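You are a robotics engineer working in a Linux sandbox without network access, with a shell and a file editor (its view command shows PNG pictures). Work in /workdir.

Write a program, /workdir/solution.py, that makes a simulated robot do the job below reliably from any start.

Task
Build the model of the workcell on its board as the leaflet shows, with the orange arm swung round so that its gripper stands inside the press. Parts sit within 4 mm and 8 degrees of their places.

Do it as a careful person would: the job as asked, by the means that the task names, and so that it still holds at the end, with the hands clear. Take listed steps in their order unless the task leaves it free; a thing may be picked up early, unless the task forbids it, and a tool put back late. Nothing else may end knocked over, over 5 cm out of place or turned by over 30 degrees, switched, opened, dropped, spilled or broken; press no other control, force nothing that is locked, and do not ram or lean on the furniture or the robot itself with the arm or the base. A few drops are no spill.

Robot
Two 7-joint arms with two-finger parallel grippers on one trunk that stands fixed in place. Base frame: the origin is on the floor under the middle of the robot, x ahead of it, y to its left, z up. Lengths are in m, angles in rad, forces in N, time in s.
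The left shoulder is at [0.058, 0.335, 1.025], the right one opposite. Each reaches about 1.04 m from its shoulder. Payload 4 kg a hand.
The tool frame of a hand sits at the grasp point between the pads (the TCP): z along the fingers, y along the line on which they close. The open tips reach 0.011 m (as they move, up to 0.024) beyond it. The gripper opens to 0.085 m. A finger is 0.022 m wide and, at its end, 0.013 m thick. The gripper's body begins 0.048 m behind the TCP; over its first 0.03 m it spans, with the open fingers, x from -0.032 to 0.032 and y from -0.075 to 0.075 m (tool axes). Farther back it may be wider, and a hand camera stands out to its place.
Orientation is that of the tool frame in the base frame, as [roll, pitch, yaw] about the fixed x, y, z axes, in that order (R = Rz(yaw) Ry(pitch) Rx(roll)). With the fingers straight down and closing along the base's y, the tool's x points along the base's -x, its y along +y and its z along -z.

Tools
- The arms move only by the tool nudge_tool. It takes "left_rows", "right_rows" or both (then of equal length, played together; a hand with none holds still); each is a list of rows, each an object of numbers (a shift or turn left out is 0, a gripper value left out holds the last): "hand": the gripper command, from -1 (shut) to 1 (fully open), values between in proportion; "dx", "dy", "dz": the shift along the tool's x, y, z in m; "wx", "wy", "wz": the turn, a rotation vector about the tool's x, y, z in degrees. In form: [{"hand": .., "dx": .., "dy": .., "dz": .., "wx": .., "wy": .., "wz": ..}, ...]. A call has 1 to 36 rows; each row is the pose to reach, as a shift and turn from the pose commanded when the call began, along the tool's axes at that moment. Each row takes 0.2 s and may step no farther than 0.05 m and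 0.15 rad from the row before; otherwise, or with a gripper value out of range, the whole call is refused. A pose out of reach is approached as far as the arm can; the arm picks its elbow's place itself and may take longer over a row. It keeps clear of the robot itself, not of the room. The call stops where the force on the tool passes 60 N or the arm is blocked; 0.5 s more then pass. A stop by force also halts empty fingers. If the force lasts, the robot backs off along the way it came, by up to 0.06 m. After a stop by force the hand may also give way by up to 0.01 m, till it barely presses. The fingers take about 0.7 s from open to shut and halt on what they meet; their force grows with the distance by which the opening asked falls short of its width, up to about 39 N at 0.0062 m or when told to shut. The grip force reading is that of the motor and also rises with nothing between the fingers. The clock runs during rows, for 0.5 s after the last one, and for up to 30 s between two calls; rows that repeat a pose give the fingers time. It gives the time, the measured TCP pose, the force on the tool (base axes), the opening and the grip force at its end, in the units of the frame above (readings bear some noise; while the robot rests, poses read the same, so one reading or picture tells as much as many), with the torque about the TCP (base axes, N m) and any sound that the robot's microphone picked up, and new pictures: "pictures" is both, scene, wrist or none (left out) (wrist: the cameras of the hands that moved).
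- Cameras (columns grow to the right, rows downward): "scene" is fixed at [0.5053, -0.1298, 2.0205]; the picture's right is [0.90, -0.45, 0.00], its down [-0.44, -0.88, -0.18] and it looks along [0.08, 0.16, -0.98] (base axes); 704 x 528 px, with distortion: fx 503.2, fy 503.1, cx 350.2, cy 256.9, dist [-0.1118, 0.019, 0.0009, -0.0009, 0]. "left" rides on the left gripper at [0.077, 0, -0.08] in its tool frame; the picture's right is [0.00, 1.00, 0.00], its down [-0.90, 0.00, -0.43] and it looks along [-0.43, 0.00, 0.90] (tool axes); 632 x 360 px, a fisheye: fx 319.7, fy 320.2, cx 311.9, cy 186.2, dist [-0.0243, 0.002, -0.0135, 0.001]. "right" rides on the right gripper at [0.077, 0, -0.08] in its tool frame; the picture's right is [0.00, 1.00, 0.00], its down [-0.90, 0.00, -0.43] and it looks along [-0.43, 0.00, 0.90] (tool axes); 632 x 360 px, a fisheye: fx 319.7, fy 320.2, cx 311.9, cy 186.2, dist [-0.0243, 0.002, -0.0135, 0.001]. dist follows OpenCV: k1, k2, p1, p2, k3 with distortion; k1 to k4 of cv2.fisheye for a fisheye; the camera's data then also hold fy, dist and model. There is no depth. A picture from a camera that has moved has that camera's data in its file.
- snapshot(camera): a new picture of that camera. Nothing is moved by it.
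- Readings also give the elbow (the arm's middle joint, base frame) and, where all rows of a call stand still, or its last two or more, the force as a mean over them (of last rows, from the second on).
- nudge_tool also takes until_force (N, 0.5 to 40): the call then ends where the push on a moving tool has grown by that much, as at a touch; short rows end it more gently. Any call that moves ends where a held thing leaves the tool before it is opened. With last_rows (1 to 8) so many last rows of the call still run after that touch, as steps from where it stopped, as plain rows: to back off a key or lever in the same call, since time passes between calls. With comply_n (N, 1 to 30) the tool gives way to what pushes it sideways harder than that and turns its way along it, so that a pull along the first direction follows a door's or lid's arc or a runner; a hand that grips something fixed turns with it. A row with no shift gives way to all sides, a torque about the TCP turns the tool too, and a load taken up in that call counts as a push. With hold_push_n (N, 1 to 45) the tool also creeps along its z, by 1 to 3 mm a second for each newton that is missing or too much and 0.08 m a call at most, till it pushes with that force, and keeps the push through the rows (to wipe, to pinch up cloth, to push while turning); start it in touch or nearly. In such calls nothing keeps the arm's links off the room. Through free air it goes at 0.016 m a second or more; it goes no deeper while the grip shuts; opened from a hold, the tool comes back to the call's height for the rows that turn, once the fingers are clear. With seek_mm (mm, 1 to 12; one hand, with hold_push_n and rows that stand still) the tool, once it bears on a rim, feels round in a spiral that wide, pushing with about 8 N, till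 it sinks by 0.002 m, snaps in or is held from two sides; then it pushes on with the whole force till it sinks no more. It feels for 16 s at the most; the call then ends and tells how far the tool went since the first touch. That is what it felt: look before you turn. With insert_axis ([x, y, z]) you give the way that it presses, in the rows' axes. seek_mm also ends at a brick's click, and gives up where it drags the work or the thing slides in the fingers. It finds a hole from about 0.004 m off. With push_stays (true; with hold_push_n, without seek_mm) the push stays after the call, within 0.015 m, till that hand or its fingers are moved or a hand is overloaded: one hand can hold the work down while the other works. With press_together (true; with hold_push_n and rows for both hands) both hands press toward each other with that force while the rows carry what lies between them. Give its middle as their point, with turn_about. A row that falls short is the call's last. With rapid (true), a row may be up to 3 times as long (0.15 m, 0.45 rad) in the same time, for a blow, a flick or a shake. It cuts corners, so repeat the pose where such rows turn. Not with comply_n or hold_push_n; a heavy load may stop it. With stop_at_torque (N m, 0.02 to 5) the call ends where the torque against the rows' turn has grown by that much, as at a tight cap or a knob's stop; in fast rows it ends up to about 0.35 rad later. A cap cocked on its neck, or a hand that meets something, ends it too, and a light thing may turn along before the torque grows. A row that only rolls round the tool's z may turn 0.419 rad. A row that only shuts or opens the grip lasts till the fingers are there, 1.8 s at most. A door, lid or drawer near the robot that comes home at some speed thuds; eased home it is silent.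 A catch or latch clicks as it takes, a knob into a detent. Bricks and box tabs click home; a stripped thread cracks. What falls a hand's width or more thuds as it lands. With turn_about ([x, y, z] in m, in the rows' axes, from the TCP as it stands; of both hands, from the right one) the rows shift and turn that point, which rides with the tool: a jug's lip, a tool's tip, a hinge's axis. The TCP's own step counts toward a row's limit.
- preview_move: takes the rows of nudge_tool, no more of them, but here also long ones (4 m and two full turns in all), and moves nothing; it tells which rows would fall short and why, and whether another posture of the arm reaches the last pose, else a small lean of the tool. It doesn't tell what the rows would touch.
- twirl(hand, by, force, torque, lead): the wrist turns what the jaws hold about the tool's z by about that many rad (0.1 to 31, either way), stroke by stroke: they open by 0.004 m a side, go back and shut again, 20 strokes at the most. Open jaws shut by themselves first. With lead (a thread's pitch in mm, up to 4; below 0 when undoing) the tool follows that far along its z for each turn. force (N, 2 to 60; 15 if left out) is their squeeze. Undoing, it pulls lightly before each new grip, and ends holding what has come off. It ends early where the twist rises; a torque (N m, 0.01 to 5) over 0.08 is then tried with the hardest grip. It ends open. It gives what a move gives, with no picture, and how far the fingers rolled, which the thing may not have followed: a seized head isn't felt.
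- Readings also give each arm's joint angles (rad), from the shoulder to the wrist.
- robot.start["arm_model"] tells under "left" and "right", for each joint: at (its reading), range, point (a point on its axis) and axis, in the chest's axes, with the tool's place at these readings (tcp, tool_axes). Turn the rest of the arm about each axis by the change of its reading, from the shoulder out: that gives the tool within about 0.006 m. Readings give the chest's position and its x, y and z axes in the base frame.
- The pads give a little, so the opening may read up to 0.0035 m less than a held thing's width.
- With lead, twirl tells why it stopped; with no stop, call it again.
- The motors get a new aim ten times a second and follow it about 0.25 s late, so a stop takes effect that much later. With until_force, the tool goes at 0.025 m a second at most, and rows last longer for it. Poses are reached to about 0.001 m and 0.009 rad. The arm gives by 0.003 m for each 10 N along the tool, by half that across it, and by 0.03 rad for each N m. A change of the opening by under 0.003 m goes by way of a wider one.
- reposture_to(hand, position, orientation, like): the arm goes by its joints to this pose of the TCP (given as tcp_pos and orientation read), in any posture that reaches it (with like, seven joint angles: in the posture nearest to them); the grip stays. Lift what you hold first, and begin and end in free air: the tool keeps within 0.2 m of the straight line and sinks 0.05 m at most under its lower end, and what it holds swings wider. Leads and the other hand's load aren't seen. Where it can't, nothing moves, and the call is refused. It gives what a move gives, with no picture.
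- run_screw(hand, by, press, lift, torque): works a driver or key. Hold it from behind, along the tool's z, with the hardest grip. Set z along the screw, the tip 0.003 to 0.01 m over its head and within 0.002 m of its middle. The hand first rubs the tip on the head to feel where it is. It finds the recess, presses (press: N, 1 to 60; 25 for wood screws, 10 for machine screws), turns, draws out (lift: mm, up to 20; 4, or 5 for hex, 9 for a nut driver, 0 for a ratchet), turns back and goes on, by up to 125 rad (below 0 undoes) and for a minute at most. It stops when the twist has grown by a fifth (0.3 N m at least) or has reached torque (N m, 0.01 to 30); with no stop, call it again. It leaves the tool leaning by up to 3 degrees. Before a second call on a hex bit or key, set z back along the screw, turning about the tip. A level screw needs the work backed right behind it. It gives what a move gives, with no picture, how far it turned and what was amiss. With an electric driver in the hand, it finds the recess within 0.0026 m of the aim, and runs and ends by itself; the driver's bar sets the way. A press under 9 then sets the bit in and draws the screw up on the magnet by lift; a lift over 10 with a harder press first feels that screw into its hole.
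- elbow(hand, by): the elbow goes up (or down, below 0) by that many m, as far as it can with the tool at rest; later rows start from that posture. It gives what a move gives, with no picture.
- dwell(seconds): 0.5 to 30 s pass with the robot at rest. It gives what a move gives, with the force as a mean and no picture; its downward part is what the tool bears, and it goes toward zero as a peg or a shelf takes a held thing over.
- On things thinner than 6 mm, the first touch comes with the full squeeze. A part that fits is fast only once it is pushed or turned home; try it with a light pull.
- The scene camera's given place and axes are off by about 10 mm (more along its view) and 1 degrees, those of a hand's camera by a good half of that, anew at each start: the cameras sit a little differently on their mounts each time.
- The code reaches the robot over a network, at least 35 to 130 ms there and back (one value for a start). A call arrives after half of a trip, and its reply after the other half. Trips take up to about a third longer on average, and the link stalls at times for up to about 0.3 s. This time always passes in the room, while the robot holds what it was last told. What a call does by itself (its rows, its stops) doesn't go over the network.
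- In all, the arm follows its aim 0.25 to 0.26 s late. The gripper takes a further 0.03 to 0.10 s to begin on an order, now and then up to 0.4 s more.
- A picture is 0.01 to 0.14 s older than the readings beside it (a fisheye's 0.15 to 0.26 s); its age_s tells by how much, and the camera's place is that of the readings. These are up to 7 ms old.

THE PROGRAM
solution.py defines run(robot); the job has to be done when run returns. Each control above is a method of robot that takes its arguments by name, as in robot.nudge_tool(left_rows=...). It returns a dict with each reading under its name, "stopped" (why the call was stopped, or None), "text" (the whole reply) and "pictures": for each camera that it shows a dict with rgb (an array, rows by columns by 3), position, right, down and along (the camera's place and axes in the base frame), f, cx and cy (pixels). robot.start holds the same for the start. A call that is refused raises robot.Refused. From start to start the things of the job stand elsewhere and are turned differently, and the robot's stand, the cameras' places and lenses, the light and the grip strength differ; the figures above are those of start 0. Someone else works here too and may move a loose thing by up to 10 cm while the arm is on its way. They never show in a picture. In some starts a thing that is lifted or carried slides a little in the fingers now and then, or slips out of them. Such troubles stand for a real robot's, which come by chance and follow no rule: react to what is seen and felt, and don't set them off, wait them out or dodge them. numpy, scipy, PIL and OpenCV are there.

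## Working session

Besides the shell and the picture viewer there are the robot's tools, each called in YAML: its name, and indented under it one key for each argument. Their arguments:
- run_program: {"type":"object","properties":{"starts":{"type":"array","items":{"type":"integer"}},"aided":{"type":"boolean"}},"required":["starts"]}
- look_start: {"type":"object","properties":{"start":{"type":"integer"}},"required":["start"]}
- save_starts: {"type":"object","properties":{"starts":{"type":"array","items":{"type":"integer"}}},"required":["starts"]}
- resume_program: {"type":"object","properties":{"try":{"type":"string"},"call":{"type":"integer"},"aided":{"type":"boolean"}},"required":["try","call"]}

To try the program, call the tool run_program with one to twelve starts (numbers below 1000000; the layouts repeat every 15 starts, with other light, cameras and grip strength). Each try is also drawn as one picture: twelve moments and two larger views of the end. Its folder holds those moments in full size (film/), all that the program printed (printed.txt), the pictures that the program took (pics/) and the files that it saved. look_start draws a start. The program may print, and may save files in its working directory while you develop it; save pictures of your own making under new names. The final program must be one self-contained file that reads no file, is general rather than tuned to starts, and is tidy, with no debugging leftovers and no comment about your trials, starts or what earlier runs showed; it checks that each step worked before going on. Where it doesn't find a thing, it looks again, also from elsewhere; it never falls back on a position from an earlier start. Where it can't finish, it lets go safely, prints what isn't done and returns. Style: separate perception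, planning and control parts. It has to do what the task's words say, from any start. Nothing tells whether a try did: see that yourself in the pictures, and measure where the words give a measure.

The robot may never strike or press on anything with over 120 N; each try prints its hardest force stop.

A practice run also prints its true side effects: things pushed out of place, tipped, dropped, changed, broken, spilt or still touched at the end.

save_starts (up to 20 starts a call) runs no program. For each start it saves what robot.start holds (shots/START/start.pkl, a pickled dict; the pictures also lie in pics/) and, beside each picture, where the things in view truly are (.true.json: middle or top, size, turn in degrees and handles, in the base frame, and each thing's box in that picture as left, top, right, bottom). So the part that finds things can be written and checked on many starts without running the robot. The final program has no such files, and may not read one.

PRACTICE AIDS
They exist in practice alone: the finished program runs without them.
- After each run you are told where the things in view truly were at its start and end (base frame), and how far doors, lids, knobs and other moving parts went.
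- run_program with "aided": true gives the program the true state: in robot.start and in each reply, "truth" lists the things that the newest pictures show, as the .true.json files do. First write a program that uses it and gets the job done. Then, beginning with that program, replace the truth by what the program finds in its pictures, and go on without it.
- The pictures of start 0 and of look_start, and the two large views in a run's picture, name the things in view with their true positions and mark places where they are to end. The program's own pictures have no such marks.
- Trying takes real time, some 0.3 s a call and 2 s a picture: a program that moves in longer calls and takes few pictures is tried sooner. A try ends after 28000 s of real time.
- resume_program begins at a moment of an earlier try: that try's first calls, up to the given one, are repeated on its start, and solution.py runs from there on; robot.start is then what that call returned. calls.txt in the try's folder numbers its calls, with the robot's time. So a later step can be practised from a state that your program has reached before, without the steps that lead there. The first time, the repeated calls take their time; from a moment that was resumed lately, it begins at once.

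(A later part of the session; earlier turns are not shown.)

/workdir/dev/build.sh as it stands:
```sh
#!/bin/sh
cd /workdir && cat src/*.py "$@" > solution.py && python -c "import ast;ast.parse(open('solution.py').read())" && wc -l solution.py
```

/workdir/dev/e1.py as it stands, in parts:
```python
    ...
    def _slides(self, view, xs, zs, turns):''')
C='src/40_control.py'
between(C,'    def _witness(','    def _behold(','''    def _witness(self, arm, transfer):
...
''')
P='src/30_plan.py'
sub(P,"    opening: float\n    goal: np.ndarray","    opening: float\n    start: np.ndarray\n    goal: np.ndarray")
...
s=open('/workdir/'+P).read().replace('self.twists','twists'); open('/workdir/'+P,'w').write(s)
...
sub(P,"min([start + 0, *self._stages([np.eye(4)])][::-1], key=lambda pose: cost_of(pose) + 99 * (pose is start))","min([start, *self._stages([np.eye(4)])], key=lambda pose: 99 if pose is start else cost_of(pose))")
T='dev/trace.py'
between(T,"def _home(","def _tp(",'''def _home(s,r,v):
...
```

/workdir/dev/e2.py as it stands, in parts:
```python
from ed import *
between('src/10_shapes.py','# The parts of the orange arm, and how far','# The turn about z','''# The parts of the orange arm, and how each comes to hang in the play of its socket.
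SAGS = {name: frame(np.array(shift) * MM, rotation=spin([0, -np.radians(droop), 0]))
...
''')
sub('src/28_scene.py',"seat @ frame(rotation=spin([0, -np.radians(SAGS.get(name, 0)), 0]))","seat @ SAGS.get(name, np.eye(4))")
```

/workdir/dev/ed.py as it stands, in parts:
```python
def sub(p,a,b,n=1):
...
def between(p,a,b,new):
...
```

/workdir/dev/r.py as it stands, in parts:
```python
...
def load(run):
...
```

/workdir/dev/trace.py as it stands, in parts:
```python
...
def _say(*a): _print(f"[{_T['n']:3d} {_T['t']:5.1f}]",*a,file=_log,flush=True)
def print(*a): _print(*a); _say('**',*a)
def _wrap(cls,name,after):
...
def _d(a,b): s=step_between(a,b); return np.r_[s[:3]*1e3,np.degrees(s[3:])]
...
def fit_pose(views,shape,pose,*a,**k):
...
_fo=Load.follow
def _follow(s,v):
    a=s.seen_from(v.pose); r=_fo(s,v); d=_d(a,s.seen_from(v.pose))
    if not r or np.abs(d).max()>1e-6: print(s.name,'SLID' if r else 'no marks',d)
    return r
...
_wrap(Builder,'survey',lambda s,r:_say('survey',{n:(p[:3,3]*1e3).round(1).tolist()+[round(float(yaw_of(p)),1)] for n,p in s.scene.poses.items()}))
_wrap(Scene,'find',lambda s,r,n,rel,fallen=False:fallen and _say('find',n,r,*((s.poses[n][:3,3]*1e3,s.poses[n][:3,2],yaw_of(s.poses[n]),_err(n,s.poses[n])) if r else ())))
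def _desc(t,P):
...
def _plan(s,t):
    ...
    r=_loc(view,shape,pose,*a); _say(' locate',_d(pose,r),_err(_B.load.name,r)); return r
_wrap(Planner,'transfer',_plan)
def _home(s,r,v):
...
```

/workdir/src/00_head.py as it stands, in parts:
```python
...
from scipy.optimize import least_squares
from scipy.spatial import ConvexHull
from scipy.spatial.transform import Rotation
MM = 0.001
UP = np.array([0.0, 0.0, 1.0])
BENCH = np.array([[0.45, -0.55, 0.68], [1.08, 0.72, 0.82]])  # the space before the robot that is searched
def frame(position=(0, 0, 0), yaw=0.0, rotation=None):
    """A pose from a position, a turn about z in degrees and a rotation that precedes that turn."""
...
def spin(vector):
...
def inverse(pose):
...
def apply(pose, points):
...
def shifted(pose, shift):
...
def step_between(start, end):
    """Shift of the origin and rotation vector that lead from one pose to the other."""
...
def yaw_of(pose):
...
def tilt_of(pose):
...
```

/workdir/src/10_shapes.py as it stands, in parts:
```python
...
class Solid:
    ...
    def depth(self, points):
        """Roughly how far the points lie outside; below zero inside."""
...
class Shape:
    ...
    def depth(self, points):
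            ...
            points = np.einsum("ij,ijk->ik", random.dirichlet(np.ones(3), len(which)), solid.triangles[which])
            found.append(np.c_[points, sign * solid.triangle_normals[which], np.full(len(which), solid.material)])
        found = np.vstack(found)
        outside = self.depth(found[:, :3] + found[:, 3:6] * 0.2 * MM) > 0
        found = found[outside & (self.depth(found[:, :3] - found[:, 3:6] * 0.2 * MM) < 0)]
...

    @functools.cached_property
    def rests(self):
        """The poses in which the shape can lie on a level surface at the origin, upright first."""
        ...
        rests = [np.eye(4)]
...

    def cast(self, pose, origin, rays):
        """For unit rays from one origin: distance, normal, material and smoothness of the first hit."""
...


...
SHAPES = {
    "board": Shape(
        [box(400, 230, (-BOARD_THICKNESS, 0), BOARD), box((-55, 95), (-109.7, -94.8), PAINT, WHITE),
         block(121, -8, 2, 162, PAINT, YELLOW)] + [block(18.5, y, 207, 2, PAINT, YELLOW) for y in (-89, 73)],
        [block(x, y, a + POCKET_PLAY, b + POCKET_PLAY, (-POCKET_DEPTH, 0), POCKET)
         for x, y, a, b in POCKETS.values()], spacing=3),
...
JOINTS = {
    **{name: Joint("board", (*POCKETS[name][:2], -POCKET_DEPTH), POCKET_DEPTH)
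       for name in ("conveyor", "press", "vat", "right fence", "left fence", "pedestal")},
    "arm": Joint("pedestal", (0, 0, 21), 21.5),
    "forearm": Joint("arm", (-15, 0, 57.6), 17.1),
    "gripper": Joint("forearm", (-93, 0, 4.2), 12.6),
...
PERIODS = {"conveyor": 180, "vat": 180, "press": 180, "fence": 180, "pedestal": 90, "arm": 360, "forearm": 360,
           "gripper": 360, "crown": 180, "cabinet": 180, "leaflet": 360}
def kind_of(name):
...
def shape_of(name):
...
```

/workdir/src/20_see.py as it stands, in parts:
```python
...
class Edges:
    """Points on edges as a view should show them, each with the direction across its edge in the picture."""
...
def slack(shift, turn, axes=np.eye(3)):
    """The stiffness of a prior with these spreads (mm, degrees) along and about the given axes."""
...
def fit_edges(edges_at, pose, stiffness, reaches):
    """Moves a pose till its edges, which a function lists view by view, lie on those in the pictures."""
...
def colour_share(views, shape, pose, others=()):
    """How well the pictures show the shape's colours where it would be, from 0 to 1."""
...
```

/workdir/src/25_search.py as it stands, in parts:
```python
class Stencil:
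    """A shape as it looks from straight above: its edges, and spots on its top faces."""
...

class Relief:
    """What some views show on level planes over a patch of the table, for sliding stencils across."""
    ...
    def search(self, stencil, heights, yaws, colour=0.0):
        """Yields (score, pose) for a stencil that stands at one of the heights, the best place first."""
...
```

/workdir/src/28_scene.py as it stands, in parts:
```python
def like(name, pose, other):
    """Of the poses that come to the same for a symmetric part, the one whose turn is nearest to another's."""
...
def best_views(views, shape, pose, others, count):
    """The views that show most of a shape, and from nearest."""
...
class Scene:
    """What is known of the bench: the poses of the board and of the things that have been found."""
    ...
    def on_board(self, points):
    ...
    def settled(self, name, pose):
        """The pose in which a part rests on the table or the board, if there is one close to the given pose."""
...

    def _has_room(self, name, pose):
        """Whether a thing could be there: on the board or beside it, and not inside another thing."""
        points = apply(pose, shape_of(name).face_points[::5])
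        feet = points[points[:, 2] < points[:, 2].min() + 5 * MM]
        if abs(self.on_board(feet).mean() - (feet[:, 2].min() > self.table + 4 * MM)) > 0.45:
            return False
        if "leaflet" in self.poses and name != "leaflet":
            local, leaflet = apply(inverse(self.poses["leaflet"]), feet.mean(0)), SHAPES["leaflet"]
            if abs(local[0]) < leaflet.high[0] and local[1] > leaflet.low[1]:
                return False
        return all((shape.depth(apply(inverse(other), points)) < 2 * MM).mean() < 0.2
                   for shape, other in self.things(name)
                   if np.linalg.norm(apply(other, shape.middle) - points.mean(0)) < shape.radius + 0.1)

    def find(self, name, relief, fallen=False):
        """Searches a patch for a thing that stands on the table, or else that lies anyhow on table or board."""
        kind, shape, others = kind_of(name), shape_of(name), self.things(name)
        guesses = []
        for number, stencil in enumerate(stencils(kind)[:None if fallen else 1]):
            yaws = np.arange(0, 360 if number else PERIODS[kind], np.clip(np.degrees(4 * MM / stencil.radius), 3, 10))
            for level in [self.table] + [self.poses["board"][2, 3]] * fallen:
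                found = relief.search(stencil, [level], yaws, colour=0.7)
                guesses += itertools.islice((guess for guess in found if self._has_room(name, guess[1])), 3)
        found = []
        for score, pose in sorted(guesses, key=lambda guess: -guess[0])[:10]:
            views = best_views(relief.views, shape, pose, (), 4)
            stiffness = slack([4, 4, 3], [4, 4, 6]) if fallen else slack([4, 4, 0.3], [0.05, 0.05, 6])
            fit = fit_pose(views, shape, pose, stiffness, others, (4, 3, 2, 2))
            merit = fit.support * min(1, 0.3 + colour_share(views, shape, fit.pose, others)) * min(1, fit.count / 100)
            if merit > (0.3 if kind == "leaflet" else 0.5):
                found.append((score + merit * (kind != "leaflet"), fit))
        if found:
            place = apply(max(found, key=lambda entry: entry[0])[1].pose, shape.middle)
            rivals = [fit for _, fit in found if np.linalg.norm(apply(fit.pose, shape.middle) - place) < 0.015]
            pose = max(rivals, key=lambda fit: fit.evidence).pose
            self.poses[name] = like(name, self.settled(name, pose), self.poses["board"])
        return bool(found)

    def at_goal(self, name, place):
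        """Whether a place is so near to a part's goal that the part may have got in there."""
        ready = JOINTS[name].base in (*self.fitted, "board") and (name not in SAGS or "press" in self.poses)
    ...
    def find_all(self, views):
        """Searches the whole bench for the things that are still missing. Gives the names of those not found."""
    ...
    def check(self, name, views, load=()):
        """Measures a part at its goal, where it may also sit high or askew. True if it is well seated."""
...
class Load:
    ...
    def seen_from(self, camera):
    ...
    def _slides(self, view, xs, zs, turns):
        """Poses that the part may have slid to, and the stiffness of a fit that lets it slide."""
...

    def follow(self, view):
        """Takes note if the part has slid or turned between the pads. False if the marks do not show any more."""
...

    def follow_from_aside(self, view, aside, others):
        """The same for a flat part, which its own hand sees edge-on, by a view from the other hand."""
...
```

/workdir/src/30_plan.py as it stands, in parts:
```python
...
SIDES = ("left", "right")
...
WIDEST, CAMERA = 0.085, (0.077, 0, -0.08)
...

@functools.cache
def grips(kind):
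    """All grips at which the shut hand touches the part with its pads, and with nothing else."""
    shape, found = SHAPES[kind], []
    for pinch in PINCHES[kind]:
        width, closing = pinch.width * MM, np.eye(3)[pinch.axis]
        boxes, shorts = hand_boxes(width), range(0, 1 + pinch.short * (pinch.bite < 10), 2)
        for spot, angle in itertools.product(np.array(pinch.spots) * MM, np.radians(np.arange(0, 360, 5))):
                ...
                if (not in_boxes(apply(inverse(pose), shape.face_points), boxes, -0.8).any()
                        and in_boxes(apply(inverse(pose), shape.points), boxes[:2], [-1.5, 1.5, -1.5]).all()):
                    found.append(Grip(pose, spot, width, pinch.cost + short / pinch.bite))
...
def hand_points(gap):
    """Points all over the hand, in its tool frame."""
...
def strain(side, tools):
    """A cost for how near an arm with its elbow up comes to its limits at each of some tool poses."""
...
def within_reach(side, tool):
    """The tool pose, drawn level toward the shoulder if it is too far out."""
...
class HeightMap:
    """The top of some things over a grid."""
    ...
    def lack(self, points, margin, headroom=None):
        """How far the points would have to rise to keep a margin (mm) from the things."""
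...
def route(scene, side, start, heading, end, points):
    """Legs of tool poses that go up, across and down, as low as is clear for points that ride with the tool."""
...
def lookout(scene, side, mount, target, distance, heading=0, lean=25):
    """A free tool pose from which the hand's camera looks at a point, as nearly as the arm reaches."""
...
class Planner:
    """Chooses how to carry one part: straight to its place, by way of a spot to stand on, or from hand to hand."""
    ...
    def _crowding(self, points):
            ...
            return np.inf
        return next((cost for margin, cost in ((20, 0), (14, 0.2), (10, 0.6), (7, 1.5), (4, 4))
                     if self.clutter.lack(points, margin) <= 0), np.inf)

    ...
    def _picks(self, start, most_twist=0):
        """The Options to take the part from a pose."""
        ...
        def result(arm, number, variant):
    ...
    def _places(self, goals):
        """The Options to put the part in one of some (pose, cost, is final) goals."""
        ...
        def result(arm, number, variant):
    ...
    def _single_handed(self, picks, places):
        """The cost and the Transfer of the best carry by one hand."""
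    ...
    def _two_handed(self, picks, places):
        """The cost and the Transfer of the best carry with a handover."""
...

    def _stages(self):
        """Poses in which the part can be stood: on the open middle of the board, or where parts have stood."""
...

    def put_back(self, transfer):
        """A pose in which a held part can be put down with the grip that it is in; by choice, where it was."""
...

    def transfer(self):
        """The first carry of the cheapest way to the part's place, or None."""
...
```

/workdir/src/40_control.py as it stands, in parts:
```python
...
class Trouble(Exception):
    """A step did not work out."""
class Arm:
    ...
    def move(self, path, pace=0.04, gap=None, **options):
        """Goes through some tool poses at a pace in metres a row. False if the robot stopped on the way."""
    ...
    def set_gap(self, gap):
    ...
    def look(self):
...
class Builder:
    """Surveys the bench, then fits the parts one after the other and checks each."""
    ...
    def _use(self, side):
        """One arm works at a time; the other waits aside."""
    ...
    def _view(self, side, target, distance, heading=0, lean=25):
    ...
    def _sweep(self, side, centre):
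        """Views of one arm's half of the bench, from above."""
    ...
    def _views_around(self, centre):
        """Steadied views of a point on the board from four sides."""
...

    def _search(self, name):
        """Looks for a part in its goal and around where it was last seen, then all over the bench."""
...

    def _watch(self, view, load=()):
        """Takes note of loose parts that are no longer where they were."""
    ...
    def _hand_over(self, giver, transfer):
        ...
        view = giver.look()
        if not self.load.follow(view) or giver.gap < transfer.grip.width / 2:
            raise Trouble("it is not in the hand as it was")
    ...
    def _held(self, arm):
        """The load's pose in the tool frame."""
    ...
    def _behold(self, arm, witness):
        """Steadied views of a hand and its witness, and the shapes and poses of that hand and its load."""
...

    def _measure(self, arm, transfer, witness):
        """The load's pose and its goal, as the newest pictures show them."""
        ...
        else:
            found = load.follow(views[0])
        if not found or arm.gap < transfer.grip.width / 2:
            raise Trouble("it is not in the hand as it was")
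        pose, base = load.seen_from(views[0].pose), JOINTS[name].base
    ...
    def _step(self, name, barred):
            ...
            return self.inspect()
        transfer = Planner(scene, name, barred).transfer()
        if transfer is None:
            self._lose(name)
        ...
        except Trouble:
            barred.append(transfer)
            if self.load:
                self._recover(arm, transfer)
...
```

```bash
cd /workdir && cp -r src src_bak022 && cd dev && cat > /tmp/e.py <<'E'
from ed import *
# shapes
between('src/10_shapes.py','    @functools.cached_property\n    def rests','    def cast(','''    def laid(self, down):
        """The pose with a given direction down, the lowest corner on the level z = 0 and the centre over the origin."""
        rotation = Rotation.align_vectors([-UP], [down])[0].as_matrix()
        return frame(np.r_[-rotation[:2] @ self.face_points.mean(0), (self.corners @ down).max()], rotation=rotation)

    @functools.cached_property
    def rests(self):
        """The poses in which the shape can lie on a level surface at the origin, upright first."""
        rests = [np.eye(4)]
        for down in np.unique(ConvexHull(self.corners).equations.round(5), axis=0)[:, :3]:
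            pose = self.laid(down)
            corners = apply(pose, self.corners)
            foot = ConvexHull(corners[corners[:, 2] < 0.3 * MM, :2])
            steady = -foot.equations[:, 2].max() > 0.2 * apply(pose, self.face_points.mean(0))[2]
            if steady and all(rest[2, :3] @ down > -0.98 for rest in rests):
                rests.append(pose)
        return rests

''')
sub('src/10_shapes.py','MM\n\n\n\n\n@functools.cache\ndef hand_shape','MM\n\n\n@functools.cache\ndef hand_shape')
between('src/25_search.py','@functools.cache\ndef stencils','class Relief','''STANDING, LYING, PERCHED, LEANING = range(4)


@functools.cache
def stencils(kind, way=STANDING):
    """Stencils of a kind of thing: upright, in each of its steady poses, or in slanting poses of all sorts."""
    shape = SHAPES[kind]
    if way == STANDING:
        return [Stencil(shape, np.eye(4), ceiling=0.13)]
    if way != LEANING:
        return [Stencil(shape, rest) for rest in shape.rests]
    downs = [spin(np.radians(around) * UP) @ spin([0, tilt, 0]) @ -UP for tilt in np.radians(np.arange(15, 180, 15))
             for around in np.linspace(0, 360, 4 * round(6 * np.sin(tilt)), endpoint=False) if around < PERIODS[kind]]
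    return [Stencil(shape, shape.laid(down)) for down in downs]


''')
between('src/28_scene.py','    def _has_room','    def at_goal','''    def _has_room(self, name, pose):
        """Whether a thing could be there: borne by the table or by another thing, and not inside one."""
        shape = shape_of(name)
        points = apply(pose, (shape.face_points - 1.5 * MM * shape.face_normals)[::5])
        if "leaflet" in self.poses and name != "leaflet":
            local, leaflet = apply(inverse(self.poses["leaflet"]), points.mean(0)), SHAPES["leaflet"]
            if abs(local[0]) < leaflet.high[0] and local[1] > leaflet.low[1]:
                return False
        depths = [other.depth(apply(inverse(place), points))
                  for other, place in [*self.things(name), (SHAPES["board"], self.poses["board"])]
                  if np.linalg.norm(apply(place, other.middle) - points.mean(0)) < other.radius + shape.radius]
        borne = points[:, 2].min() < self.table + 9 * MM or any(depth.min() < 9 * MM for depth in depths)
        return borne and all((depth < 0).mean() < 0.1 for depth in depths)

    def _guesses(self, name, relief, way):
        """The best (score, pose) matches of a thing's stencils for one way of being on the bench."""
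        kind, guesses = kind_of(name), []
        levels = [self.table] + [self.poses["board"][2, 3]] * (way != STANDING)
        if way == PERCHED:
            levels = [apply(self.poses[other], shape_of(other).corners)[:, 2].max()
                      for other in ("conveyor", "vat", "crown") if other in self.poses and other != name]
        for stencil, level in itertools.product(stencils(kind, way), levels):
            step = np.clip(np.degrees(4 * MM / stencil.radius), 3, 10)
            yaws = np.arange(0, 360 if tilt_of(stencil.rest) else PERIODS[kind], step)
            found = relief.search(stencil, [level], yaws, colour=0.7)
            guesses += itertools.islice((guess for guess in found if self._has_room(name, guess[1])), 3)
        return sorted(guesses, key=lambda guess: -guess[0])[:25 if way == LEANING else 10]

    def find(self, name, relief, ways=(STANDING,)):
        """Searches a patch for a thing in one way of being there after the other, till it shows clearly.

        A pose that it is already thought to have takes part as a guess."""
        shape, others, found = shape_of(name), self.things(name), []
        for way in ways:
            guesses = self._guesses(name, relief, way)
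            if name in self.poses:
                guesses.append((max([0] + [score for score, _ in guesses]), self.poses.pop(name)))
            stiffness = slack([4, 4, 0.3], [0.05, 0.05, 6]) if way == STANDING else slack([4, 4, 3], [4, 4, 6])
            for score, pose in guesses:
                views = best_views(relief.views, shape, pose, (), 4)
                fit = fit_pose(views, shape, pose, stiffness, others, (7, 5) * (way == LEANING) + (4, 3, 2, 2))
                merit = fit.support * min(1, 0.3 + colour_share(views, shape, fit.pose, others), fit.count / 100)
                if merit > (0.3 if name == "leaflet" else 0.5):
                    found.append((score + merit * (name != "leaflet"), merit, fit))
            if any(merit > 0.75 for _, merit, _ in found):
                break
        if found:
            place = apply(max(found, key=lambda entry: entry[0])[2].pose, shape.middle)
            rivals = [fit for *_, fit in found if np.linalg.norm(apply(fit.pose, shape.middle) - place) < 0.015]
            pose = max(rivals, key=lambda fit: fit.evidence).pose
            self.poses[name] = like(name, self.settled(name, pose), self.poses["board"])
        return bool(found)

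''')
between('src/28_scene.py','    def follow(self, view):','    def follow_from_aside','''    def _fit_marks(self, views, pose, stiffness, reaches):
        def marks_at(now):
            return [Edges(view, apply(now, self.marks), self.sideways @ now[:3, :3].T, 1.0) for view in views]

        return fit_edges(marks_at, pose, stiffness, reaches)

    def unmoved(self, view):
        kept = self._fit_marks([view], self.seen_from(view.pose), slack(0.15, 0.1), (2, 2))
        return kept.found[self.telling].mean() > 0.75

    def follow(self, view, *more):
        """Takes note if the part has slid or turned between the pads. False if the marks do not show any more.

        More views, before other backgrounds, keep edges behind the part from passing for its own."""
        views = [view, *more]
        for other in more:
            other.pose = view.pose
        kept = self._fit_marks(views, self.seen_from(view.pose), slack(0.15, 0.1), (2, 2))
        starts, stiffness = self._slides(view, (0, -5, 5), (0, 4, 8, 12), (0, -4, 4, -8, 8, -13, 13, -19, 19))
        slid = max((self._fit_marks(views, start, stiffness, (8, 5, 3, 2, 2)) for start in starts),
                   key=lambda fit: fit.found.sum() / len(views) - 100 * np.linalg.norm((fit.pose - kept.pose)[:3, 3]))
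        if (slid.found.sum() - kept.found.sum()) / len(views) > 0.2 * self.telling.sum() + 3:
            self.place = inverse(view.pose) @ slid.pose
        return max(kept.support, slid.support) > 0.4

''')
# control
between('src/40_control.py','    def _search(self, name):','    def _watch','''    def _views_aslant(self, place):
        """Steadied close views of a point from above and from two sides, as far as an arm can take them."""
        side, views = "left" if place[1] > 0 else "right", []
        for choices in (((-55, 55), (-80, 55), (100, -5)), ((0, 25),), ((55, 55), (80, 55), (-100, -5))):
            for heading, lean in choices:
                if strain(side, lookout(self.scene, side, self.arms[side].mount, place, 0.24, heading, lean)) < 3.5:
                    views.append(self._view(side, place, 0.24, heading, lean))
                    self.scene.steady(views[-1])
                    break
        return views

    def _reliefs(self, name):
        """Ever wider looks for a part: around where it was last seen, then all over the bench."""
        centre, views = self.scene.poses["board"][:3, 3], []
        if name in self.last_seen:
            near = np.r_[self.last_seen[name][:2], self.scene.table]
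            for x, y in ((-0.06, -0.05), (0.05, 0.05), (0.08, -0.08), (-0.08, 0.08)):
                views.append(self._view("left" if near[1] > 0 else "right", near + [x, y, 0], 0.32))
                self.scene.steady(views[-1])
                if len(views) % 2 == 0:
                    yield Relief(views, near[:2] - 0.16, near[:2] + 0.16, 0.12), FALLEN if views[2:] else [LYING]
        for side in SIDES:
            views += self._sweep(side, centre)
            views += [self._view(side, centre + [x, self.arms[side].sign * 0.08, 0], 0.32) for x in (-0.07, 0.12)]
        yield Relief(views, *BENCH[:, :2], 0.12, 3 * MM), FALLEN

    def _confirm(self, name, views):
        """Makes sure by more views, from aslant, of a part that has been sighted, and of the way it lies."""
        place = apply(self.scene.poses[name], shape_of(name).middle)
        views = self._views_aslant(place) + best_views(views, shape_of(name), self.scene.poses[name], (), 4)
        return self.scene.find(name, Relief(views, place[:2] - 0.025, place[:2] + 0.025, 0.12), FALLEN)

    def _search(self, name):
        """Looks for a missing part, first in its goal if it was near that."""
        scene, askew = self.scene, None
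        if name in self.last_seen and scene.at_goal(name, self.last_seen[name]):
            views = self._views_around(scene.goal(name)[:3, 3])
            if scene.check(name, views):
                return
            askew = scene.poses.get(name)
            if askew is not None and self._confirm(name, views):
                return
        for relief, ways in self._reliefs(name):
            if scene.find(name, relief, ways) and self._confirm(name, relief.views):
                return
        if askew is None:
            raise Trouble(f"the {name} was not found")
        scene.poses[name] = askew

''')
sub('src/25_search.py','STANDING, LYING, PERCHED, LEANING = range(4)\n','# The ways in which a thing may be on the bench: upright, in any steady pose, on top of another, or propped up.\nSTANDING, LYING, PERCHED, LEANING = range(4)\nFALLEN = (LYING, PERCHED, LEANING)\n')
sub('src/40_control.py','''        if not self.load.follow(view) or giver.gap''','''        if not (self.load.unmoved(view) or self.load.follow(view)) or giver.gap''')
sub('src/40_control.py','''        else:
            found = load.follow(views[0])
''','''        elif not (found := load.unmoved(views[0])):
            higher = self._glance(arm)
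            views, _ = self._behold(arm, witness)
            found = load.follow(views[0], higher)
''')
sub('src/40_control.py','''    def _measure(self''','''    def _glance(self, arm):
        """A view from a little higher up."""
        tool = arm.tool
        arm.move([within_reach(arm.side, shifted(tool, 0.04 * UP))], 0.02)
        view = arm.look()
        arm.move([tool], 0.02)
        return view

    def _measure(self''')
sub('src/40_control.py','''        transfer = Planner(scene, name, barred).transfer()
''','''        transfer = Planner(scene, name, barred).transfer() or clearance(scene, name)
''')
sub('src/40_control.py','''            barred.append(transfer)
''','''            barred += [transfer] * (transfer.name == name)
''')
# plan
sub('src/30_plan.py','''        return next((cost for margin, cost in ((20, 0), (14, 0.2), (10, 0.6), (7, 1.5), (4, 4))
                     if self.clutter.lack(points, margin) <= 0), np.inf)''','''        tiers = ((20, 20, 0), (14, 14, 0.2), (10, 10, 0.6), (7, 7, 1.5), (4, 1.5, 4))
        return next((cost for *margins, cost in tiers if self.clutter.lack(points, *margins) <= 0), np.inf)''')
sub('src/30_plan.py','[-1.5, 1.5, -1.5]).all()','[-1.5, 1.5, -2.5]).all()')
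between('src/30_plan.py','    def _stages(self):','    def put_back','''    def _stages(self, spots=None):
        """Poses in which the part can be stood; unless told where, on the board's middle or where parts have stood."""
        board, stages, things = self.scene.poses["board"], [], HeightMap(self.scene.things(self.name))
        if spots is None:
            spots = [*apply(board, [(x * MM, 30 * MM, 0) for x in (-30, 20, 70)]), *self.scene.spots]
        for spot, yaw in itertools.product(spots, yaw_of(board) + np.arange(0, 360, 30)):
            pose = frame(spot, yaw) @ frame(-self.shape.middle * [1, 1, 0])
            points = apply(pose, self.shape.edge_points)
            feet = apply(inverse(board), points[points[:, 2] < spot[2] + MM] - 2 * MM * UP)
            flat = (SHAPES["board"].depth(feet) < 0).all() or spot[2] < board[2, 3] - 5 * MM
            if flat and things.lack(points, 14) < 0 and self.floor.lack(points, 10, 0) < MM:
                stages.append(pose)
        return stages

''')
between('src/30_plan.py','    def transfer(self):',None,'''    def _turning(self, pose):
        return np.linalg.norm(step_between(self.scene.poses[self.name], pose)[3:]) / 1.5

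    def transfer(self):
        """The first carry of the cheapest way to the part's place, or None."""
        start, goal = self.scene.poses[self.name], self.scene.goal(self.name)
        finals = [goal @ frame(yaw=turn) for turn in range(0, 360, PERIODS[self.kind])]
        goals = [(pose, self._turning(pose) + self.FLIP * (number > 0 and tilt_of(start) < 135), True)
                 for number, pose in enumerate(finals)]
        most_twist = 0 if self.scene.on_board(start[:3, 3]) else 60 if self.kind == "fence" else 20
        picks, places = self._picks(start, most_twist), self._places(goals)
        best = self._single_handed(picks, places)
        if best[0] > 2 * self.REGRIP:
            stages = [(stage, self.REGRIP + self._turning(stage) + self._single_handed(self._picks(stage), places)[0])
                      for stage in self._stages() if np.linalg.norm(stage - start) > 0.03]
            places = self._places(goals + [(stage, cost, False) for stage, cost in stages if cost < np.inf])
            best = self._single_handed(picks, places)
        if best[0] > 2 * self.HANDOVER:
            best = min(best, self._two_handed(picks, places), key=lambda result: result[0])
        self.cost = best[0]
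        return best[1] if best[0] < np.inf else None

    def aside(self, place):
        """A carry to a free spot of the table, well away from a place, or None."""
        spots = [(a + b) / 2 for a, b in itertools.combinations_with_replacement(self.scene.spots, 2)]
        stages = self._stages([spot for spot in spots if np.linalg.norm(spot - place) > 0.15])
        if not stages:
            return None
        picks = self._picks(self.scene.poses[self.name])
        places = self._places([(stage, self._turning(stage) + np.linalg.norm(stage[:3, 3] - place), False)
                               for stage in stages])
        best = self._single_handed(picks, places)
        best = best if best[0] < np.inf else self._two_handed(picks, places)
        self.cost = best[0]
        return best[1] if best[0] < np.inf else None


def clearance(scene, name):
    """A carry that takes the nearest loose part away from one that is hemmed in, or from its place; or None."""
    shape = shape_of(name)
    near = KDTree(np.vstack([apply(pose, shape.points)[:, :2] for pose in (scene.poses[name], scene.goal(name))]))
    gaps = {other: near.query(apply(scene.poses[other], shape_of(other).points)[:, :2])[0].min()
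            for other in JOINTS if other != name and other not in scene.fitted}
    for other in sorted(gaps, key=gaps.get):
        if gaps[other] < 0.07 and (transfer := Planner(scene, other).aside(apply(scene.poses[name], shape.middle))):
            return transfer
    return None
''')
sub('src/00_head.py','import ConvexHull','import ConvexHull, KDTree')
sub('dev/trace.py',"""lambda s,r,n,rel,fallen=False:fallen and _say('find',n,r,""","""lambda s,r,n,rel,fallen=False:fallen and _say('find',n,r,len(rel.views),f'cpu {_tm.process_time():.0f}',""")
sub('dev/trace.py',"_wrap(Planner,'transfer',_plan)","_wrap(Planner,'transfer',_plan); _wrap(Planner,'aside',lambda s,t,p:_plan(s,t))")
sub('dev/trace.py',"""def _follow(s,v):
    a=s.seen_from(v.pose); r=_fo(s,v); d=_d(a,s.seen_from(v.pose))
""","""def _follow(s,v,*m):
    a=s.seen_from(v.pose); r=_fo(s,v,*m); d=_d(a,s.seen_from(v.pose)); _say(' follow',len(m))
""")
E
PYTHONPATH=. python /tmp/e.py && cat w9.py b1.py | head -70
```

```text
from b1 import *
import re
def finds(runs):
  for run in runs:
    D=load(run); k=0; last=None
    for l in open(glob.glob(f'/workdir/runs/{run}*')[0]+'/trace.txt'):
        m=re.match(r'\[\s*(\d+).*?\] find (.*) (True|False)',l)
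        if m:
            n=int(m.group(1)); name=m.group(2); k=k+1 if last==(name,'False') else 0; last=(name,m.group(3))
            ds=[d for d in D['views'] if d['n']<=n][-[2,4,14][k%3]:]
            yield run,n,name,ds,l
def patch(ds):
    views=[view(d) for d in ds]
    if len(ds)>4: return Relief(views,*BENCH[:,:2],0.12,3*MM)
    c=np.mean([v.pose[:3,3]+v.pose[:3,2]*(0.74-v.pose[2,3])/v.pose[2,2] for v in views],0)[:2]
    return Relief(views,c-0.16,c+0.16,0.12)
def cands(self,name,relief,fallen=True):
        kind, shape, others = kind_of(name), shape_of(name), self.things(name)
        guesses = []
        for number, stencil in enumerate(stencils(kind)[:None if fallen else 1]):
            yaws = np.arange(0, 360 if number else PERIODS[kind], np.clip(np.degrees(4 * MM / stencil.radius), 3, 10))
            for level in [self.table] + [self.poses["board"][2, 3]] * fallen:
                found = relief.search(stencil, [level], yaws, colour=0.7)
                guesses += itertools.islice((guess+(number,) for guess in found if self._has_room(name, guess[1])), 3)
        for score, pose,number in sorted(guesses, key=lambda guess: -guess[0])[:10]:
            views = best_views(relief.views, shape, pose, (), 4)
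            fit = fit_pose(views, shape, pose, slack([4, 4, 3], [4, 4, 6]), others, (4, 3, 2, 2))
            yield score,number,fit,colour_share(views, shape, fit.pose, others)
if __name__=='__main__':
  for run,n,name,ds,l in finds(sys.argv[1:]):
    s=scene_of(ds[-1]); s.poses.pop(name,0); t=[t for t in ds[-1]['truth'] if NAMES.get(t['name'])==kind_of(name)]
    print(run,n,name,len(ds),[(x['centre'],x['tilt']) for x in t])
    for score,number,f,c in cands(s,name,patch(ds)):
        e=min([np.linalg.norm(apply(f.pose,shape_of(name).middle)-x['centre'])*1e3 for x in t]+[999])
        if f.support*min(1,.3+c)>0.4: print(f"    sc {score:.2f} rest {number} tilt {tilt_of(f.pose):.0f} sup {f.support:.2f}/{f.count} col {c:.2f} err {e:.0f}")
from r import *
def scene_of(d):
    s=Scene(d['poses']['board']); s.poses=dict(d['poses']); return s
def steadied(run):
    D=load(run); M=D['mounts']
    for d in D['views']:
        if not d['poses']: continue
        v=view(d); raw=d['tool']@M[d['side']]
        if np.abs(raw-d['pose']).max()<1e-9 and not d['load']: continue
        v.pose=raw; s=scene_of(d); ld=[]
        if d['load'] and d['gap']<0.07: ld=[(shape_of(d['load'][0]),raw@d['load'][1])]
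        yield d,v,s,ld
B=SHAPES['board']
def A(v,b,o): return fit_pose([v],B,b,slack(1.5,.2),o,(6,4,2,2))
def C(v,b,o):
    f=fit_pose([v],B,b,slack([4,4,1],[.1,.1,1]),o,(14,9,6))
    return fit_pose([v],B,f.pose,slack(1.5,.2),o,(4,2,2))
def S(v,b,o,R=0.03):
    st=stencils('board')[0]; rel=Relief([v],b[:2,3]-R,b[:2,3]+R,st.radius,3*MM)
    _,p=next(rel.search(st,[b[2,3]],yaw_of(b)+np.arange(-3,4)))
    return C(v,p,o)
if __name__=='__main__':
  for run in sys.argv[1:]:
    out=[]; T=np.zeros(3)
    for d,v,s,ld in steadied(run):
        b=s.poses['board']; o=s.things()+ld; r=[]
        for k,F in enumerate((A,C,S)):
            t=time.time(); f=F(v,b,o); T[k]+=time.time()-t; r.append(f)
        if min(f.support for f in r)<0.8: out.append(f"{d['n']}/{r[0].count}:"+','.join(f"{f.support:.2f}({np.linalg.norm(step_between(b,f.pose)[:2])*1e3:.0f})" for f in r))
    print(run,T,' '.join(out))
```

```bash
cd /workdir/dev && cat > y2.py <<'E'
from b1 import *
print({k:len(SHAPES[k].rests) for k in PERIODS if k!='leaflet'})
for run in sys.argv[1:]:
    D=load(run); ds=[d for d in D['views'] if not d['poses']]; ref=[d for d in D['views'] if d['poses']][0]['poses']
    s=Scene(ref['board']); t=time.time(); miss=s.find_all([view(d) for d in ds])
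    print(run,miss,f'{time.time()-t:.0f}s',[(n,np.linalg.norm(s.poses[n]-ref[n]).round(3)) for n in s.poses if n in ref and np.linalg.norm(s.poses[n]-ref[n])>0.03])
E
(python y2.py 021_start40 021_start41 021_start42 021_start43 021_start44 020_start37 > /tmp/a.txt 2>&1 &  python y2.py 021_start45 021_start46 022_start47 022_start48 022_start49 022_start50 | tail -n +2; wait; cat /tmp/a.txt); python - <<'E'
from b1 import *
for k in PERIODS:
    if k!='leaflet':
        t=time.time(); print(k,len(stencils(k,LEANING)),f'{time.time()-t:.1f}s',len(grips(k)),end='; ')
E
```

```text
021_start45 [] 24s []
021_start46 [] 22s []
022_start47 [] 24s []
022_start48 [] 29s []
022_start49 [] 31s []
022_start50 [] 34s []
{'conveyor': 6, 'vat': 5, 'press': 6, 'fence': 3, 'pedestal': 9, 'arm': 5, 'forearm': 4, 'gripper': 4, 'crown': 6, 'cabinet': 6}
021_start40 [] 24s []
021_start41 [] 22s []
021_start42 [] 22s []
021_start43 [] 29s []
021_start44 [] 29s []
020_start37 [] 33s []
conveyor 92 5.8s 634; vat 92 0.5s 462; press 92 4.3s 424; fence 92 1.4s 1138; pedestal 46 0.2s 1728; arm 184 1.4s 1058; forearm 184 1.3s 1090; gripper 184 1.9s 1750; crown 92 0.3s 1592; cabinet 92 0.1s 1440; 
```

```bash
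cd /workdir/dev && cat > drop.py <<'E'

_messed=set(); _car=Builder._carry
def _carry(s,arm,pose):
    name=s.load.name
    if name in _messed or name not in MESS: return _car(s,arm,pose)
    _messed.add(name); rng=np.random.default_rng(int(arm.tool[0,3]*1e3)+SEED)
    held=s._held(arm); points=np.vstack([hand_points(round(arm.gap,3)),apply(held,s.load.shape.face_points)])
    s._use(arm.side); legs=route(s.scene,arm.side,arm.tool,arm.heading,within_reach(arm.side,pose@inverse(held)),points)
    u=rng.uniform(0.25,0.95); arm.move(legs[0][1:],0.025); arm.move(legs[1][1:max(2,int(u*len(legs[1])))],0.025)
    arm.set_gap(min(arm.gap+0.012,WIDEST)); _say('MESSED',name,round(u,2),arm.tool[:3,3]*1e3)
    arm.move([within_reach(arm.side,shifted(arm.tool,UP*0.05))],0.02); arm.set_gap(0); raise Trouble('dropped')
Builder._carry=_carry
Builder.ATTEMPTS=9
SEED=0
MESS=('conveyor','press','vat','right fence','left fence','pedestal','arm','forearm','gripper','crown','cabinet')
E
cd .. && dev/build.sh dev/trace.py dev/drop.py
```

```text
2147 solution.py
```

run_program:
  starts: [51,52,53,54]
  aided: true

```text
start 51: the program ran to its end; ended at 905 s after 491 calls; force stops 0; side effects: none; picture: runs/023_start51/film.png
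truly, at the start (base frame, m): model press middle [0.742, 0.404, 0.8], turned -59.0 degrees; model press crown middle [0.608, 0.524, 0.75], turned -55.0 degrees; model cabinet middle [0.594, 0.364, 0.76], turned -89.0 degrees; model vat middle [0.725, 0.509, 0.789], turned -67.0 degrees; model conveyor middle [0.73, -0.337, 0.767], turned -69.0 degrees; model fence middle [0.858, 0.396, 0.79], turned -59.0 degrees; model fence middle [0.913, -0.093, 0.79], turned -105.0 degrees; model pedestal middle [0.597, -0.157, 0.761], turned -54.0 degrees; orange model arm middle [0.577, -0.256, 0.777], turned -108.0 degrees; orange model forearm middle [0.682, -0.208, 0.748], turned -64.0 degrees; model gripper middle [0.767, -0.179, 0.746], turned -70.0 degrees; layout board middle [0.685, 0.11, 0.747], turned -90.0 degrees
truly, at the end (base frame, m): model press middle [0.64, 0.238, 0.806], turned -90.0 degrees; model press crown middle [0.608, 0.524, 0.75], turned -55.0 degrees; model cabinet middle [0.594, 0.364, 0.76], turned -89.0 degrees; model vat middle [0.747, 0.238, 0.795], turned -91.0 degrees; model conveyor middle [0.685, -0.048, 0.773], turned -90.0 degrees; model fence middle [0.866, 0.223, 0.745], turned -82.0 degrees; model fence middle [0.78, 0.04, 0.796], turned -90.0 degrees; model pedestal middle [0.597, -0.157, 0.761], turned -54.0 degrees; orange model arm middle [0.577, -0.256, 0.777], turned -108.0 degrees; orange model forearm middle [0.683, -0.208, 0.748], turned -64.0 degrees; model gripper middle [0.767, -0.18, 0.746], turned -70.0 degrees
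conveyor: dropped
solution.py:997: RuntimeWarning: Mean of empty slice.
  return kept.found[self.telling].mean() > 0.75
  ret = ret.dtype.type(ret / rcount)
conveyor SLID [-0.96  1.08  0.71 -0.53 -0.14 -0.58]
press: dropped
vat: dropped
reposture left
right fence: dropped
left fence: dropped
left fence: no way to grip it was found
left fence: no way to grip it was found
left fence: no way to grip it was found
Stopped: the left fence could not be fitted
Not fitted: left fence, pedestal, arm, forearm, gripper, crown, cabinet
cpu 237 MB 469

start 52: the program ran to its end; ended at 884 s after 500 calls; force stops 0; side effects: none; picture: runs/023_start52/film.png
truly, at the start (base frame, m): model press middle [0.745, 0.378, 0.8], turned -121.0 degrees; model press crown middle [0.587, 0.517, 0.75], turned -82.0 degrees; model cabinet middle [0.6, 0.349, 0.76], turned -63.0 degrees; model vat middle [0.732, 0.477, 0.789], turned -103.0 degrees; model conveyor middle [0.659, -0.307, 0.767], turned -86.0 degrees; model fence middle [0.835, 0.415, 0.79], turned -61.0 degrees; model fence middle [0.849, -0.126, 0.79], turned -113.0 degrees; model pedestal middle [0.583, -0.165, 0.761], turned -101.0 degrees; orange model arm middle [0.609, -0.24, 0.777], turned -85.0 degrees; orange model forearm middle [0.673, -0.184, 0.748], turned -92.0 degrees; model gripper middle [0.738, -0.177, 0.746], turned -102.0 degrees
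truly, at the end (base frame, m): model press middle [0.64, 0.238, 0.806], turned -90.0 degrees; model press crown middle [0.587, 0.517, 0.75], turned -82.0 degrees; model cabinet middle [0.558, 0.333, 0.76], turned -77.0 degrees; model vat middle [0.747, 0.238, 0.795], turned -90.0 degrees; model conveyor middle [0.685, -0.048, 0.773], turned -90.0 degrees; model fence middle [0.866, 0.261, 0.745], turned -38.0 degrees; model fence middle [0.78, 0.04, 0.796], turned -90.0 degrees; model pedestal middle [0.583, -0.165, 0.761], turned -101.0 degrees; orange model arm middle [0.607, -0.225, 0.777], turned -70.0 degrees; orange model forearm middle [0.671, -0.169, 0.748], turned -97.0 degrees; model gripper middle [0.738, -0.177, 0.746], turned -102.0 degrees
conveyor: dropped
press: not where it was: press
press: dropped
reposture left
vat: dropped
reposture left
vat: not where it was: cabinet
right fence: dropped
left fence: dropped
reposture left
left fence: stopped in row 7 (left hand): the held thing left the tool; the commanded pose is now the measured one
left fence: the grip missed
left fence: no way to grip it was found
Stopped: the left fence could not be fitted
Not fitted: left fence, pedestal, arm, forearm, gripper, crown, cabinet
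cpu 178 MB 478

start 53: the program ran to its end; ended at 908 s after 487 calls; force stops 0; side effects: none; picture: runs/023_start53/film.png
truly, at the start (base frame, m): model press middle [0.748, 0.385, 0.8], turned -57.0 degrees; model press crown middle [0.587, 0.465, 0.75], turned -92.0 degrees; model cabinet middle [0.576, 0.377, 0.76], turned -81.0 degrees; model vat middle [0.738, 0.532, 0.789], turned -98.0 degrees; model conveyor middle [0.644, -0.343, 0.767], turned -107.0 degrees; model fence middle [0.834, 0.269, 0.79], turned -101.0 degrees; model fence middle [0.83, -0.199, 0.79], turned -66.0 degrees; model pedestal middle [0.603, -0.157, 0.761], turned -99.0 degrees; orange model arm middle [0.619, -0.25, 0.777], turned -96.0 degrees; orange model forearm middle [0.695, -0.174, 0.748], turned -84.0 degrees; model gripper middle [0.749, -0.17, 0.746], turned -88.0 degrees; layout board middle [0.685, 0.11, 0.747], turned -90.0 degrees
truly, at the end (base frame, m): model press middle [0.641, 0.238, 0.806], turned -90.0 degrees; model press crown middle [0.587, 0.465, 0.75], turned -92.0 degrees; model cabinet middle [0.576, 0.377, 0.76], turned -81.0 degrees; model vat middle [0.748, 0.238, 0.795], turned -90.0 degrees; model conveyor middle [0.685, -0.048, 0.773], turned -90.0 degrees; model fence middle [0.834, 0.269, 0.79], turned -101.0 degrees; model fence middle [0.854, -0.033, 0.765], turned -83.0 degrees; model pedestal middle [0.603, -0.157, 0.761], turned -99.0 degrees; orange model arm middle [0.619, -0.25, 0.777], turned -96.0 degrees; orange model forearm middle [0.695, -0.174, 0.748], turned -84.0 degrees; model gripper middle [0.748, -0.167, 0.746], turned -90.0 degrees
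conveyor: dropped
press: dropped
vat: dropped
right fence: dropped
right fence: dropped
Stopped: the right fence could not be fitted
Not fitted: right fence, left fence, pedestal, arm, forearm, gripper, crown, cabinet
cpu 297 MB 636

start 54: the program ran to its end; ended at 958 s after 445 calls; force stops 0; side effects: none; picture: runs/023_start54/film.png
truly, at the start (base frame, m): model press middle [0.77, 0.399, 0.8], turned -75.0 degrees; model press crown middle [0.623, 0.486, 0.75], turned -86.0 degrees; model cabinet middle [0.624, 0.416, 0.76], turned -80.0 degrees; model vat middle [0.715, 0.527, 0.789], turned -93.0 degrees; model conveyor middle [0.644, -0.332, 0.767], turned -116.0 degrees; model fence middle [0.883, 0.276, 0.79], turned -93.0 degrees; model fence middle [0.969, -0.145, 0.79], turned -117.0 degrees; model pedestal middle [0.602, -0.154, 0.761], turned -85.0 degrees; orange model arm middle [0.565, -0.233, 0.777], turned -75.0 degrees; orange model forearm middle [0.677, -0.175, 0.748], turned -88.0 degrees; model gripper middle [0.754, -0.209, 0.746], turned -91.0 degrees; layout board middle [0.685, 0.11, 0.747], turned -90.0 degrees
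truly, at the end (base frame, m): model press middle [0.64, 0.238, 0.806], turned -90.0 degrees; model press crown middle [0.623, 0.486, 0.75], turned -86.0 degrees; model cabinet middle [0.624, 0.416, 0.76], turned -80.0 degrees; model vat middle [0.748, 0.238, 0.795], turned -90.0 degrees; model conveyor middle [0.685, -0.049, 0.773], turned -90.0 degrees; model fence middle [0.883, 0.276, 0.79], turned -93.0 degrees; model fence middle [0.91, -0.262, 0.745], turned -89.0 degrees; model pedestal middle [0.602, -0.154, 0.761], turned -85.0 degrees; orange model arm middle [0.565, -0.233, 0.777], turned -75.0 degrees; orange model forearm middle [0.677, -0.175, 0.748], turned -88.0 degrees; model gripper middle [0.754, -0.209, 0.746], turned -91.0 degrees
conveyor: not where it was: conveyor
conveyor: dropped
conveyor: stopped in row 4 (right hand): the held thing left the tool; the commanded pose is now the measured one
conveyor: it does not show where it was
press: dropped
vat: dropped
reposture left
right fence: dropped
right fence: no way to grip it was found
right fence: stopped in row 18 (right hand): the held thing left the tool; the commanded pose is now the measured one
right fence: the grip missed
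Stopped: the right fence could not be fitted
Not fitted: right fence, left fence, pedestal, arm, forearm, gripper, crown, cabinet
cpu 547 MB 483
```

```bash
cd /workdir; for s in 51 52 53 54; do echo "== $s"; grep 'MESSED\|\*\*\|PLAN\|plan none\|find ' runs/023_start$s/trace.txt | sed -e 's/PLAN //; s/ final / /; s/ r[0-9]*>[0-9]*//g; s/\(\.[0-9]\)[0-9]\{5,\}/\1/' | cut -c1-175 > /tmp/t$s.txt; done; for s in 51 52; do sed -n '/MESSED left/,$p' /tmp/t$s.txt; echo; done;  for s in 53 54; do sed -n '/MESSED right/,$p' /tmp/t$s.txt; echo; done
```

```text
== 51
== 52
== 53
== 54
[382 702.7] MESSED left fence 0.7 [801.9 225.2 963. ]
[385 706.3] ** left fence: dropped
[408 746.5] find left fence True 2 cpu 197 [816.67 216.24 748.91] [ 0.99  0.14 -0.05] -81.9 ERR [-0.09  0.18  1.23] tilt 93.1/93
[420 762.9] find left fence True 5 cpu 200 [816.8  216.01 748.91] [ 0.99  0.14 -0.05] -81.9 ERR [ 0.04 -0.02  1.23] tilt 93.1/93
[434 789.8] plan none
[434 789.8] ** left fence: no way to grip it was found
[441 808.1] find left fence True 2 cpu 210 [816.93 216.17 748.91] [ 0.99  0.14 -0.05] -81.8 ERR [0.16 0.2  1.23] tilt 93.1/93
[452 826.9] find left fence True 5 cpu 214 [816.72 216.04 748.91] [ 0.99  0.14 -0.05] -81.8 ERR [-0.05  0.09  1.23] tilt 93.1/93
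[452 826.9] plan none
[452 826.9] ** left fence: no way to grip it was found
[459 842.5] find left fence True 2 cpu 221 [816.73 216.11 748.91] [ 0.99  0.14 -0.05] -81.8 ERR [-0.05  0.18  1.23] tilt 93.1/93
[470 860.2] find left fence True 5 cpu 226 [816.79 216.01 748.91] [ 0.99  0.14 -0.05] -81.8 ERR [0.02 0.04 1.23] tilt 93.1/93
[470 860.2] plan none
[470 860.2] ** left fence: no way to grip it was found
[477 876.0] find left fence True 2 cpu 233 [816.63 216.18 748.91] [ 0.99  0.14 -0.05] -81.8 ERR [-0.15  0.24  1.23] tilt 93.1/93
[489 894.5] find left fence True 5 cpu 237 [816.76 215.93 748.91] [ 0.99  0.14 -0.05] -81.8 ERR [-0.02 -0.03  1.23] tilt 93.1/93
[489 894.5] ** Stopped: the left fence could not be fitted
[491 905.1] ** Not fitted: left fence, pedestal, arm, forearm, gripper, crown, cabinet

[380 654.6] MESSED left fence 0.49 [815.  296.2 969.1]
[383 657.8] ** left fence: dropped
[389 664.4] find left fence True 2 cpu 143 [819.16 292.06 739.24] [-0. -0.  1.] -67.5 ERR [ 1.16  0.06 -0.96] tilt 0.0/0
[398 680.2] find left fence True 5 cpu 146 [818.94 291.77 739.24] [-0. -0.  1.] -67.4 ERR [ 0.94 -0.23 -0.96] tilt 0.0/0
[404 702.0] ** reposture left
[414 718.1] left fence left c2.9 w4 s[-15.   0.  88.] tw0 lean-30>-30 h113>90 True
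[426 739.1] ** left fence: stopped in row 7 (left hand): the held thing left the tool; the commanded pose is now the measured one
[448 781.3] find left fence True 2 cpu 152 [842.86 245.1  747.09] [ 0.94  0.34 -0.05] -70.3 ERR [ 0.7   0.8  -0.58] tilt 93.1/93
[458 795.6] find left fence True 5 cpu 156 [842.4  245.32 747.09] [ 0.94  0.33 -0.05] -70.6 ERR [ 0.34  0.76 -0.58] tilt 93.1/93
[472 821.2] left fence left c29.5 w16 s[ 0. -7.  8.] tw40 lean15>-65 h-30>164 False => right c0 w4 s[ 0.  0. 88.] tw0.0 lean29>-0 h11>120 final False
[481 845.9] ** left fence: the grip missed
[488 853.4] find left fence True 2 cpu 168 [836.13 221.69 747.09] [ 0.61  0.79 -0.05] -37.4 ERR [ 0.38  0.17 -0.58] tilt 93.1/93
[498 869.9] find left fence True 5 cpu 173 [835.96 221.84 747.09] [ 0.61  0.79 -0.05] -37.6 ERR [ 0.32  0.22 -0.58] tilt 93.1/93
[498 869.9] plan none
[498 869.9] ** left fence: no way to grip it was found
[498 869.9] ** Stopped: the left fence could not be fitted
[500 883.6] ** Not fitted: left fence, pedestal, arm, forearm, gripper, crown, cabinet

[342 655.8] MESSED right fence 0.75 [794.5 -14.3 911.9]
[345 659.8] ** right fence: dropped
[365 688.9] find right fence True 2 cpu 228 [806.49 -40.06 747.39] [0.99 0.11 0.06] -87.7 ERR [  1.91  -1.67 -14.56] tilt 86.5/68
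[375 703.7] find right fence True 5 cpu 261 [807.97 -39.15 745.75] [0.92 0.12 0.38] -82.3 ERR [-0.26 -0.34 -0.51] tilt 67.9/68
[388 753.5] plan none
[388 753.5] gripper right c0.2 w18 s[0. 0. 8.] tw0 lean5>5 h92>90 False
[400 777.5] MESSED gripper 0.92 [ 748.5 -205.2  802.6]
[403 781.0] ** right fence: dropped
[409 788.6] find gripper True 2 cpu 275 [ 748.09 -212.93  739.1 ] [-0.  0.  1.] -89.8 ERR [ 0.02 -0.8  -0.65] tilt 0.0/0
[418 803.9] find gripper True 5 cpu 279 [ 748.15 -212.91  739.1 ] [-0. -0.  1.] -90.0 ERR [ 0.16 -0.79 -0.65] tilt 0.0/0
[431 826.9] plan none
[431 826.9] gripper right c0.2 w18 s[0. 0. 8.] tw0 lean-0>0 h-90>-90 False
[451 856.9] plan none
[451 856.9] gripper right c0.2 w18 s[0. 0. 8.] tw0 lean5>5 h90>90 False
[467 882.1] plan none
[467 882.1] gripper right c0.2 w18 s[0. 0. 8.] tw0 lean5>5 h90>90 False
[485 904.1] ** Stopped: the right fence could not be fitted
[487 908.1] ** Not fitted: right fence, left fence, pedestal, arm, forearm, gripper, crown, cabinet

[350 713.0] MESSED right fence 0.6 [872.  -52.3 947.7]
[353 716.4] ** right fence: dropped
[359 722.7] find right fence True 2 cpu 409 [ 959.8  -117.37  747.57] [ 0.72 -0.7  -0.05] -134.1 ERR [-1.54 -2.02 -0.11] tilt 93.1/93
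[369 738.7] find right fence True 5 cpu 455 [ 960.63 -117.78  746.65] [ 0.72 -0.69 -0.06] -137.8 ERR [-0.61 -2.32 -1.22] tilt 93.3/93
[382 789.2] plan none
[382 789.2] ** right fence: no way to grip it was found
[389 801.6] find right fence True 2 cpu 460 [ 961.62 -116.63  747.57] [ 0.72 -0.69 -0.05] -133.7 ERR [ 0.56 -1.   -0.11] tilt 93.1/93
[395 813.4] find right fence True 4 cpu 496 [ 961.39 -116.66  747.57] [ 0.72 -0.69 -0.05] -133.7 ERR [ 0.31 -1.05 -0.11] tilt 93.1/93
[395 813.4] right fence right c18.8 w16 s[20. -7.  8.] tw-20 lean40>74 h25>154 False => left c0 w4 s[-15.   0.  88.] tw0.0 lean49>40 h-57>-90 final True
[405 859.4] ** right fence: stopped in row 18 (right hand): the held thing left the tool; the commanded pose is now the measured one
[412 867.7] find right fence True 2 cpu 502 [ 866.5  -241.71  747.57] [ 1.    0.03 -0.05] -88.1 ERR [ 0.2  -0.08 -0.11] tilt 93.1/93
[422 882.2] find right fence True 5 cpu 544 [ 866.12 -241.8   747.57] [ 1.    0.03 -0.05] -88.1 ERR [-0.18 -0.17 -0.11] tilt 93.1/93
[435 932.4] right fence right c18.5 w16 s[20. -7.  8.] tw60 lean25>-37 h-27>-31 False => left c0 w4 s[ 0.  0. 88.] tw0.0 lean-37>45 h24>-90 final True
[443 951.9] ** right fence: the grip missed
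[443 951.9] ** Stopped: the right fence could not be fitted
[445 957.5] ** Not fitted: right fence, left fence, pedestal, arm, forearm, gripper, crown, cabinet
```

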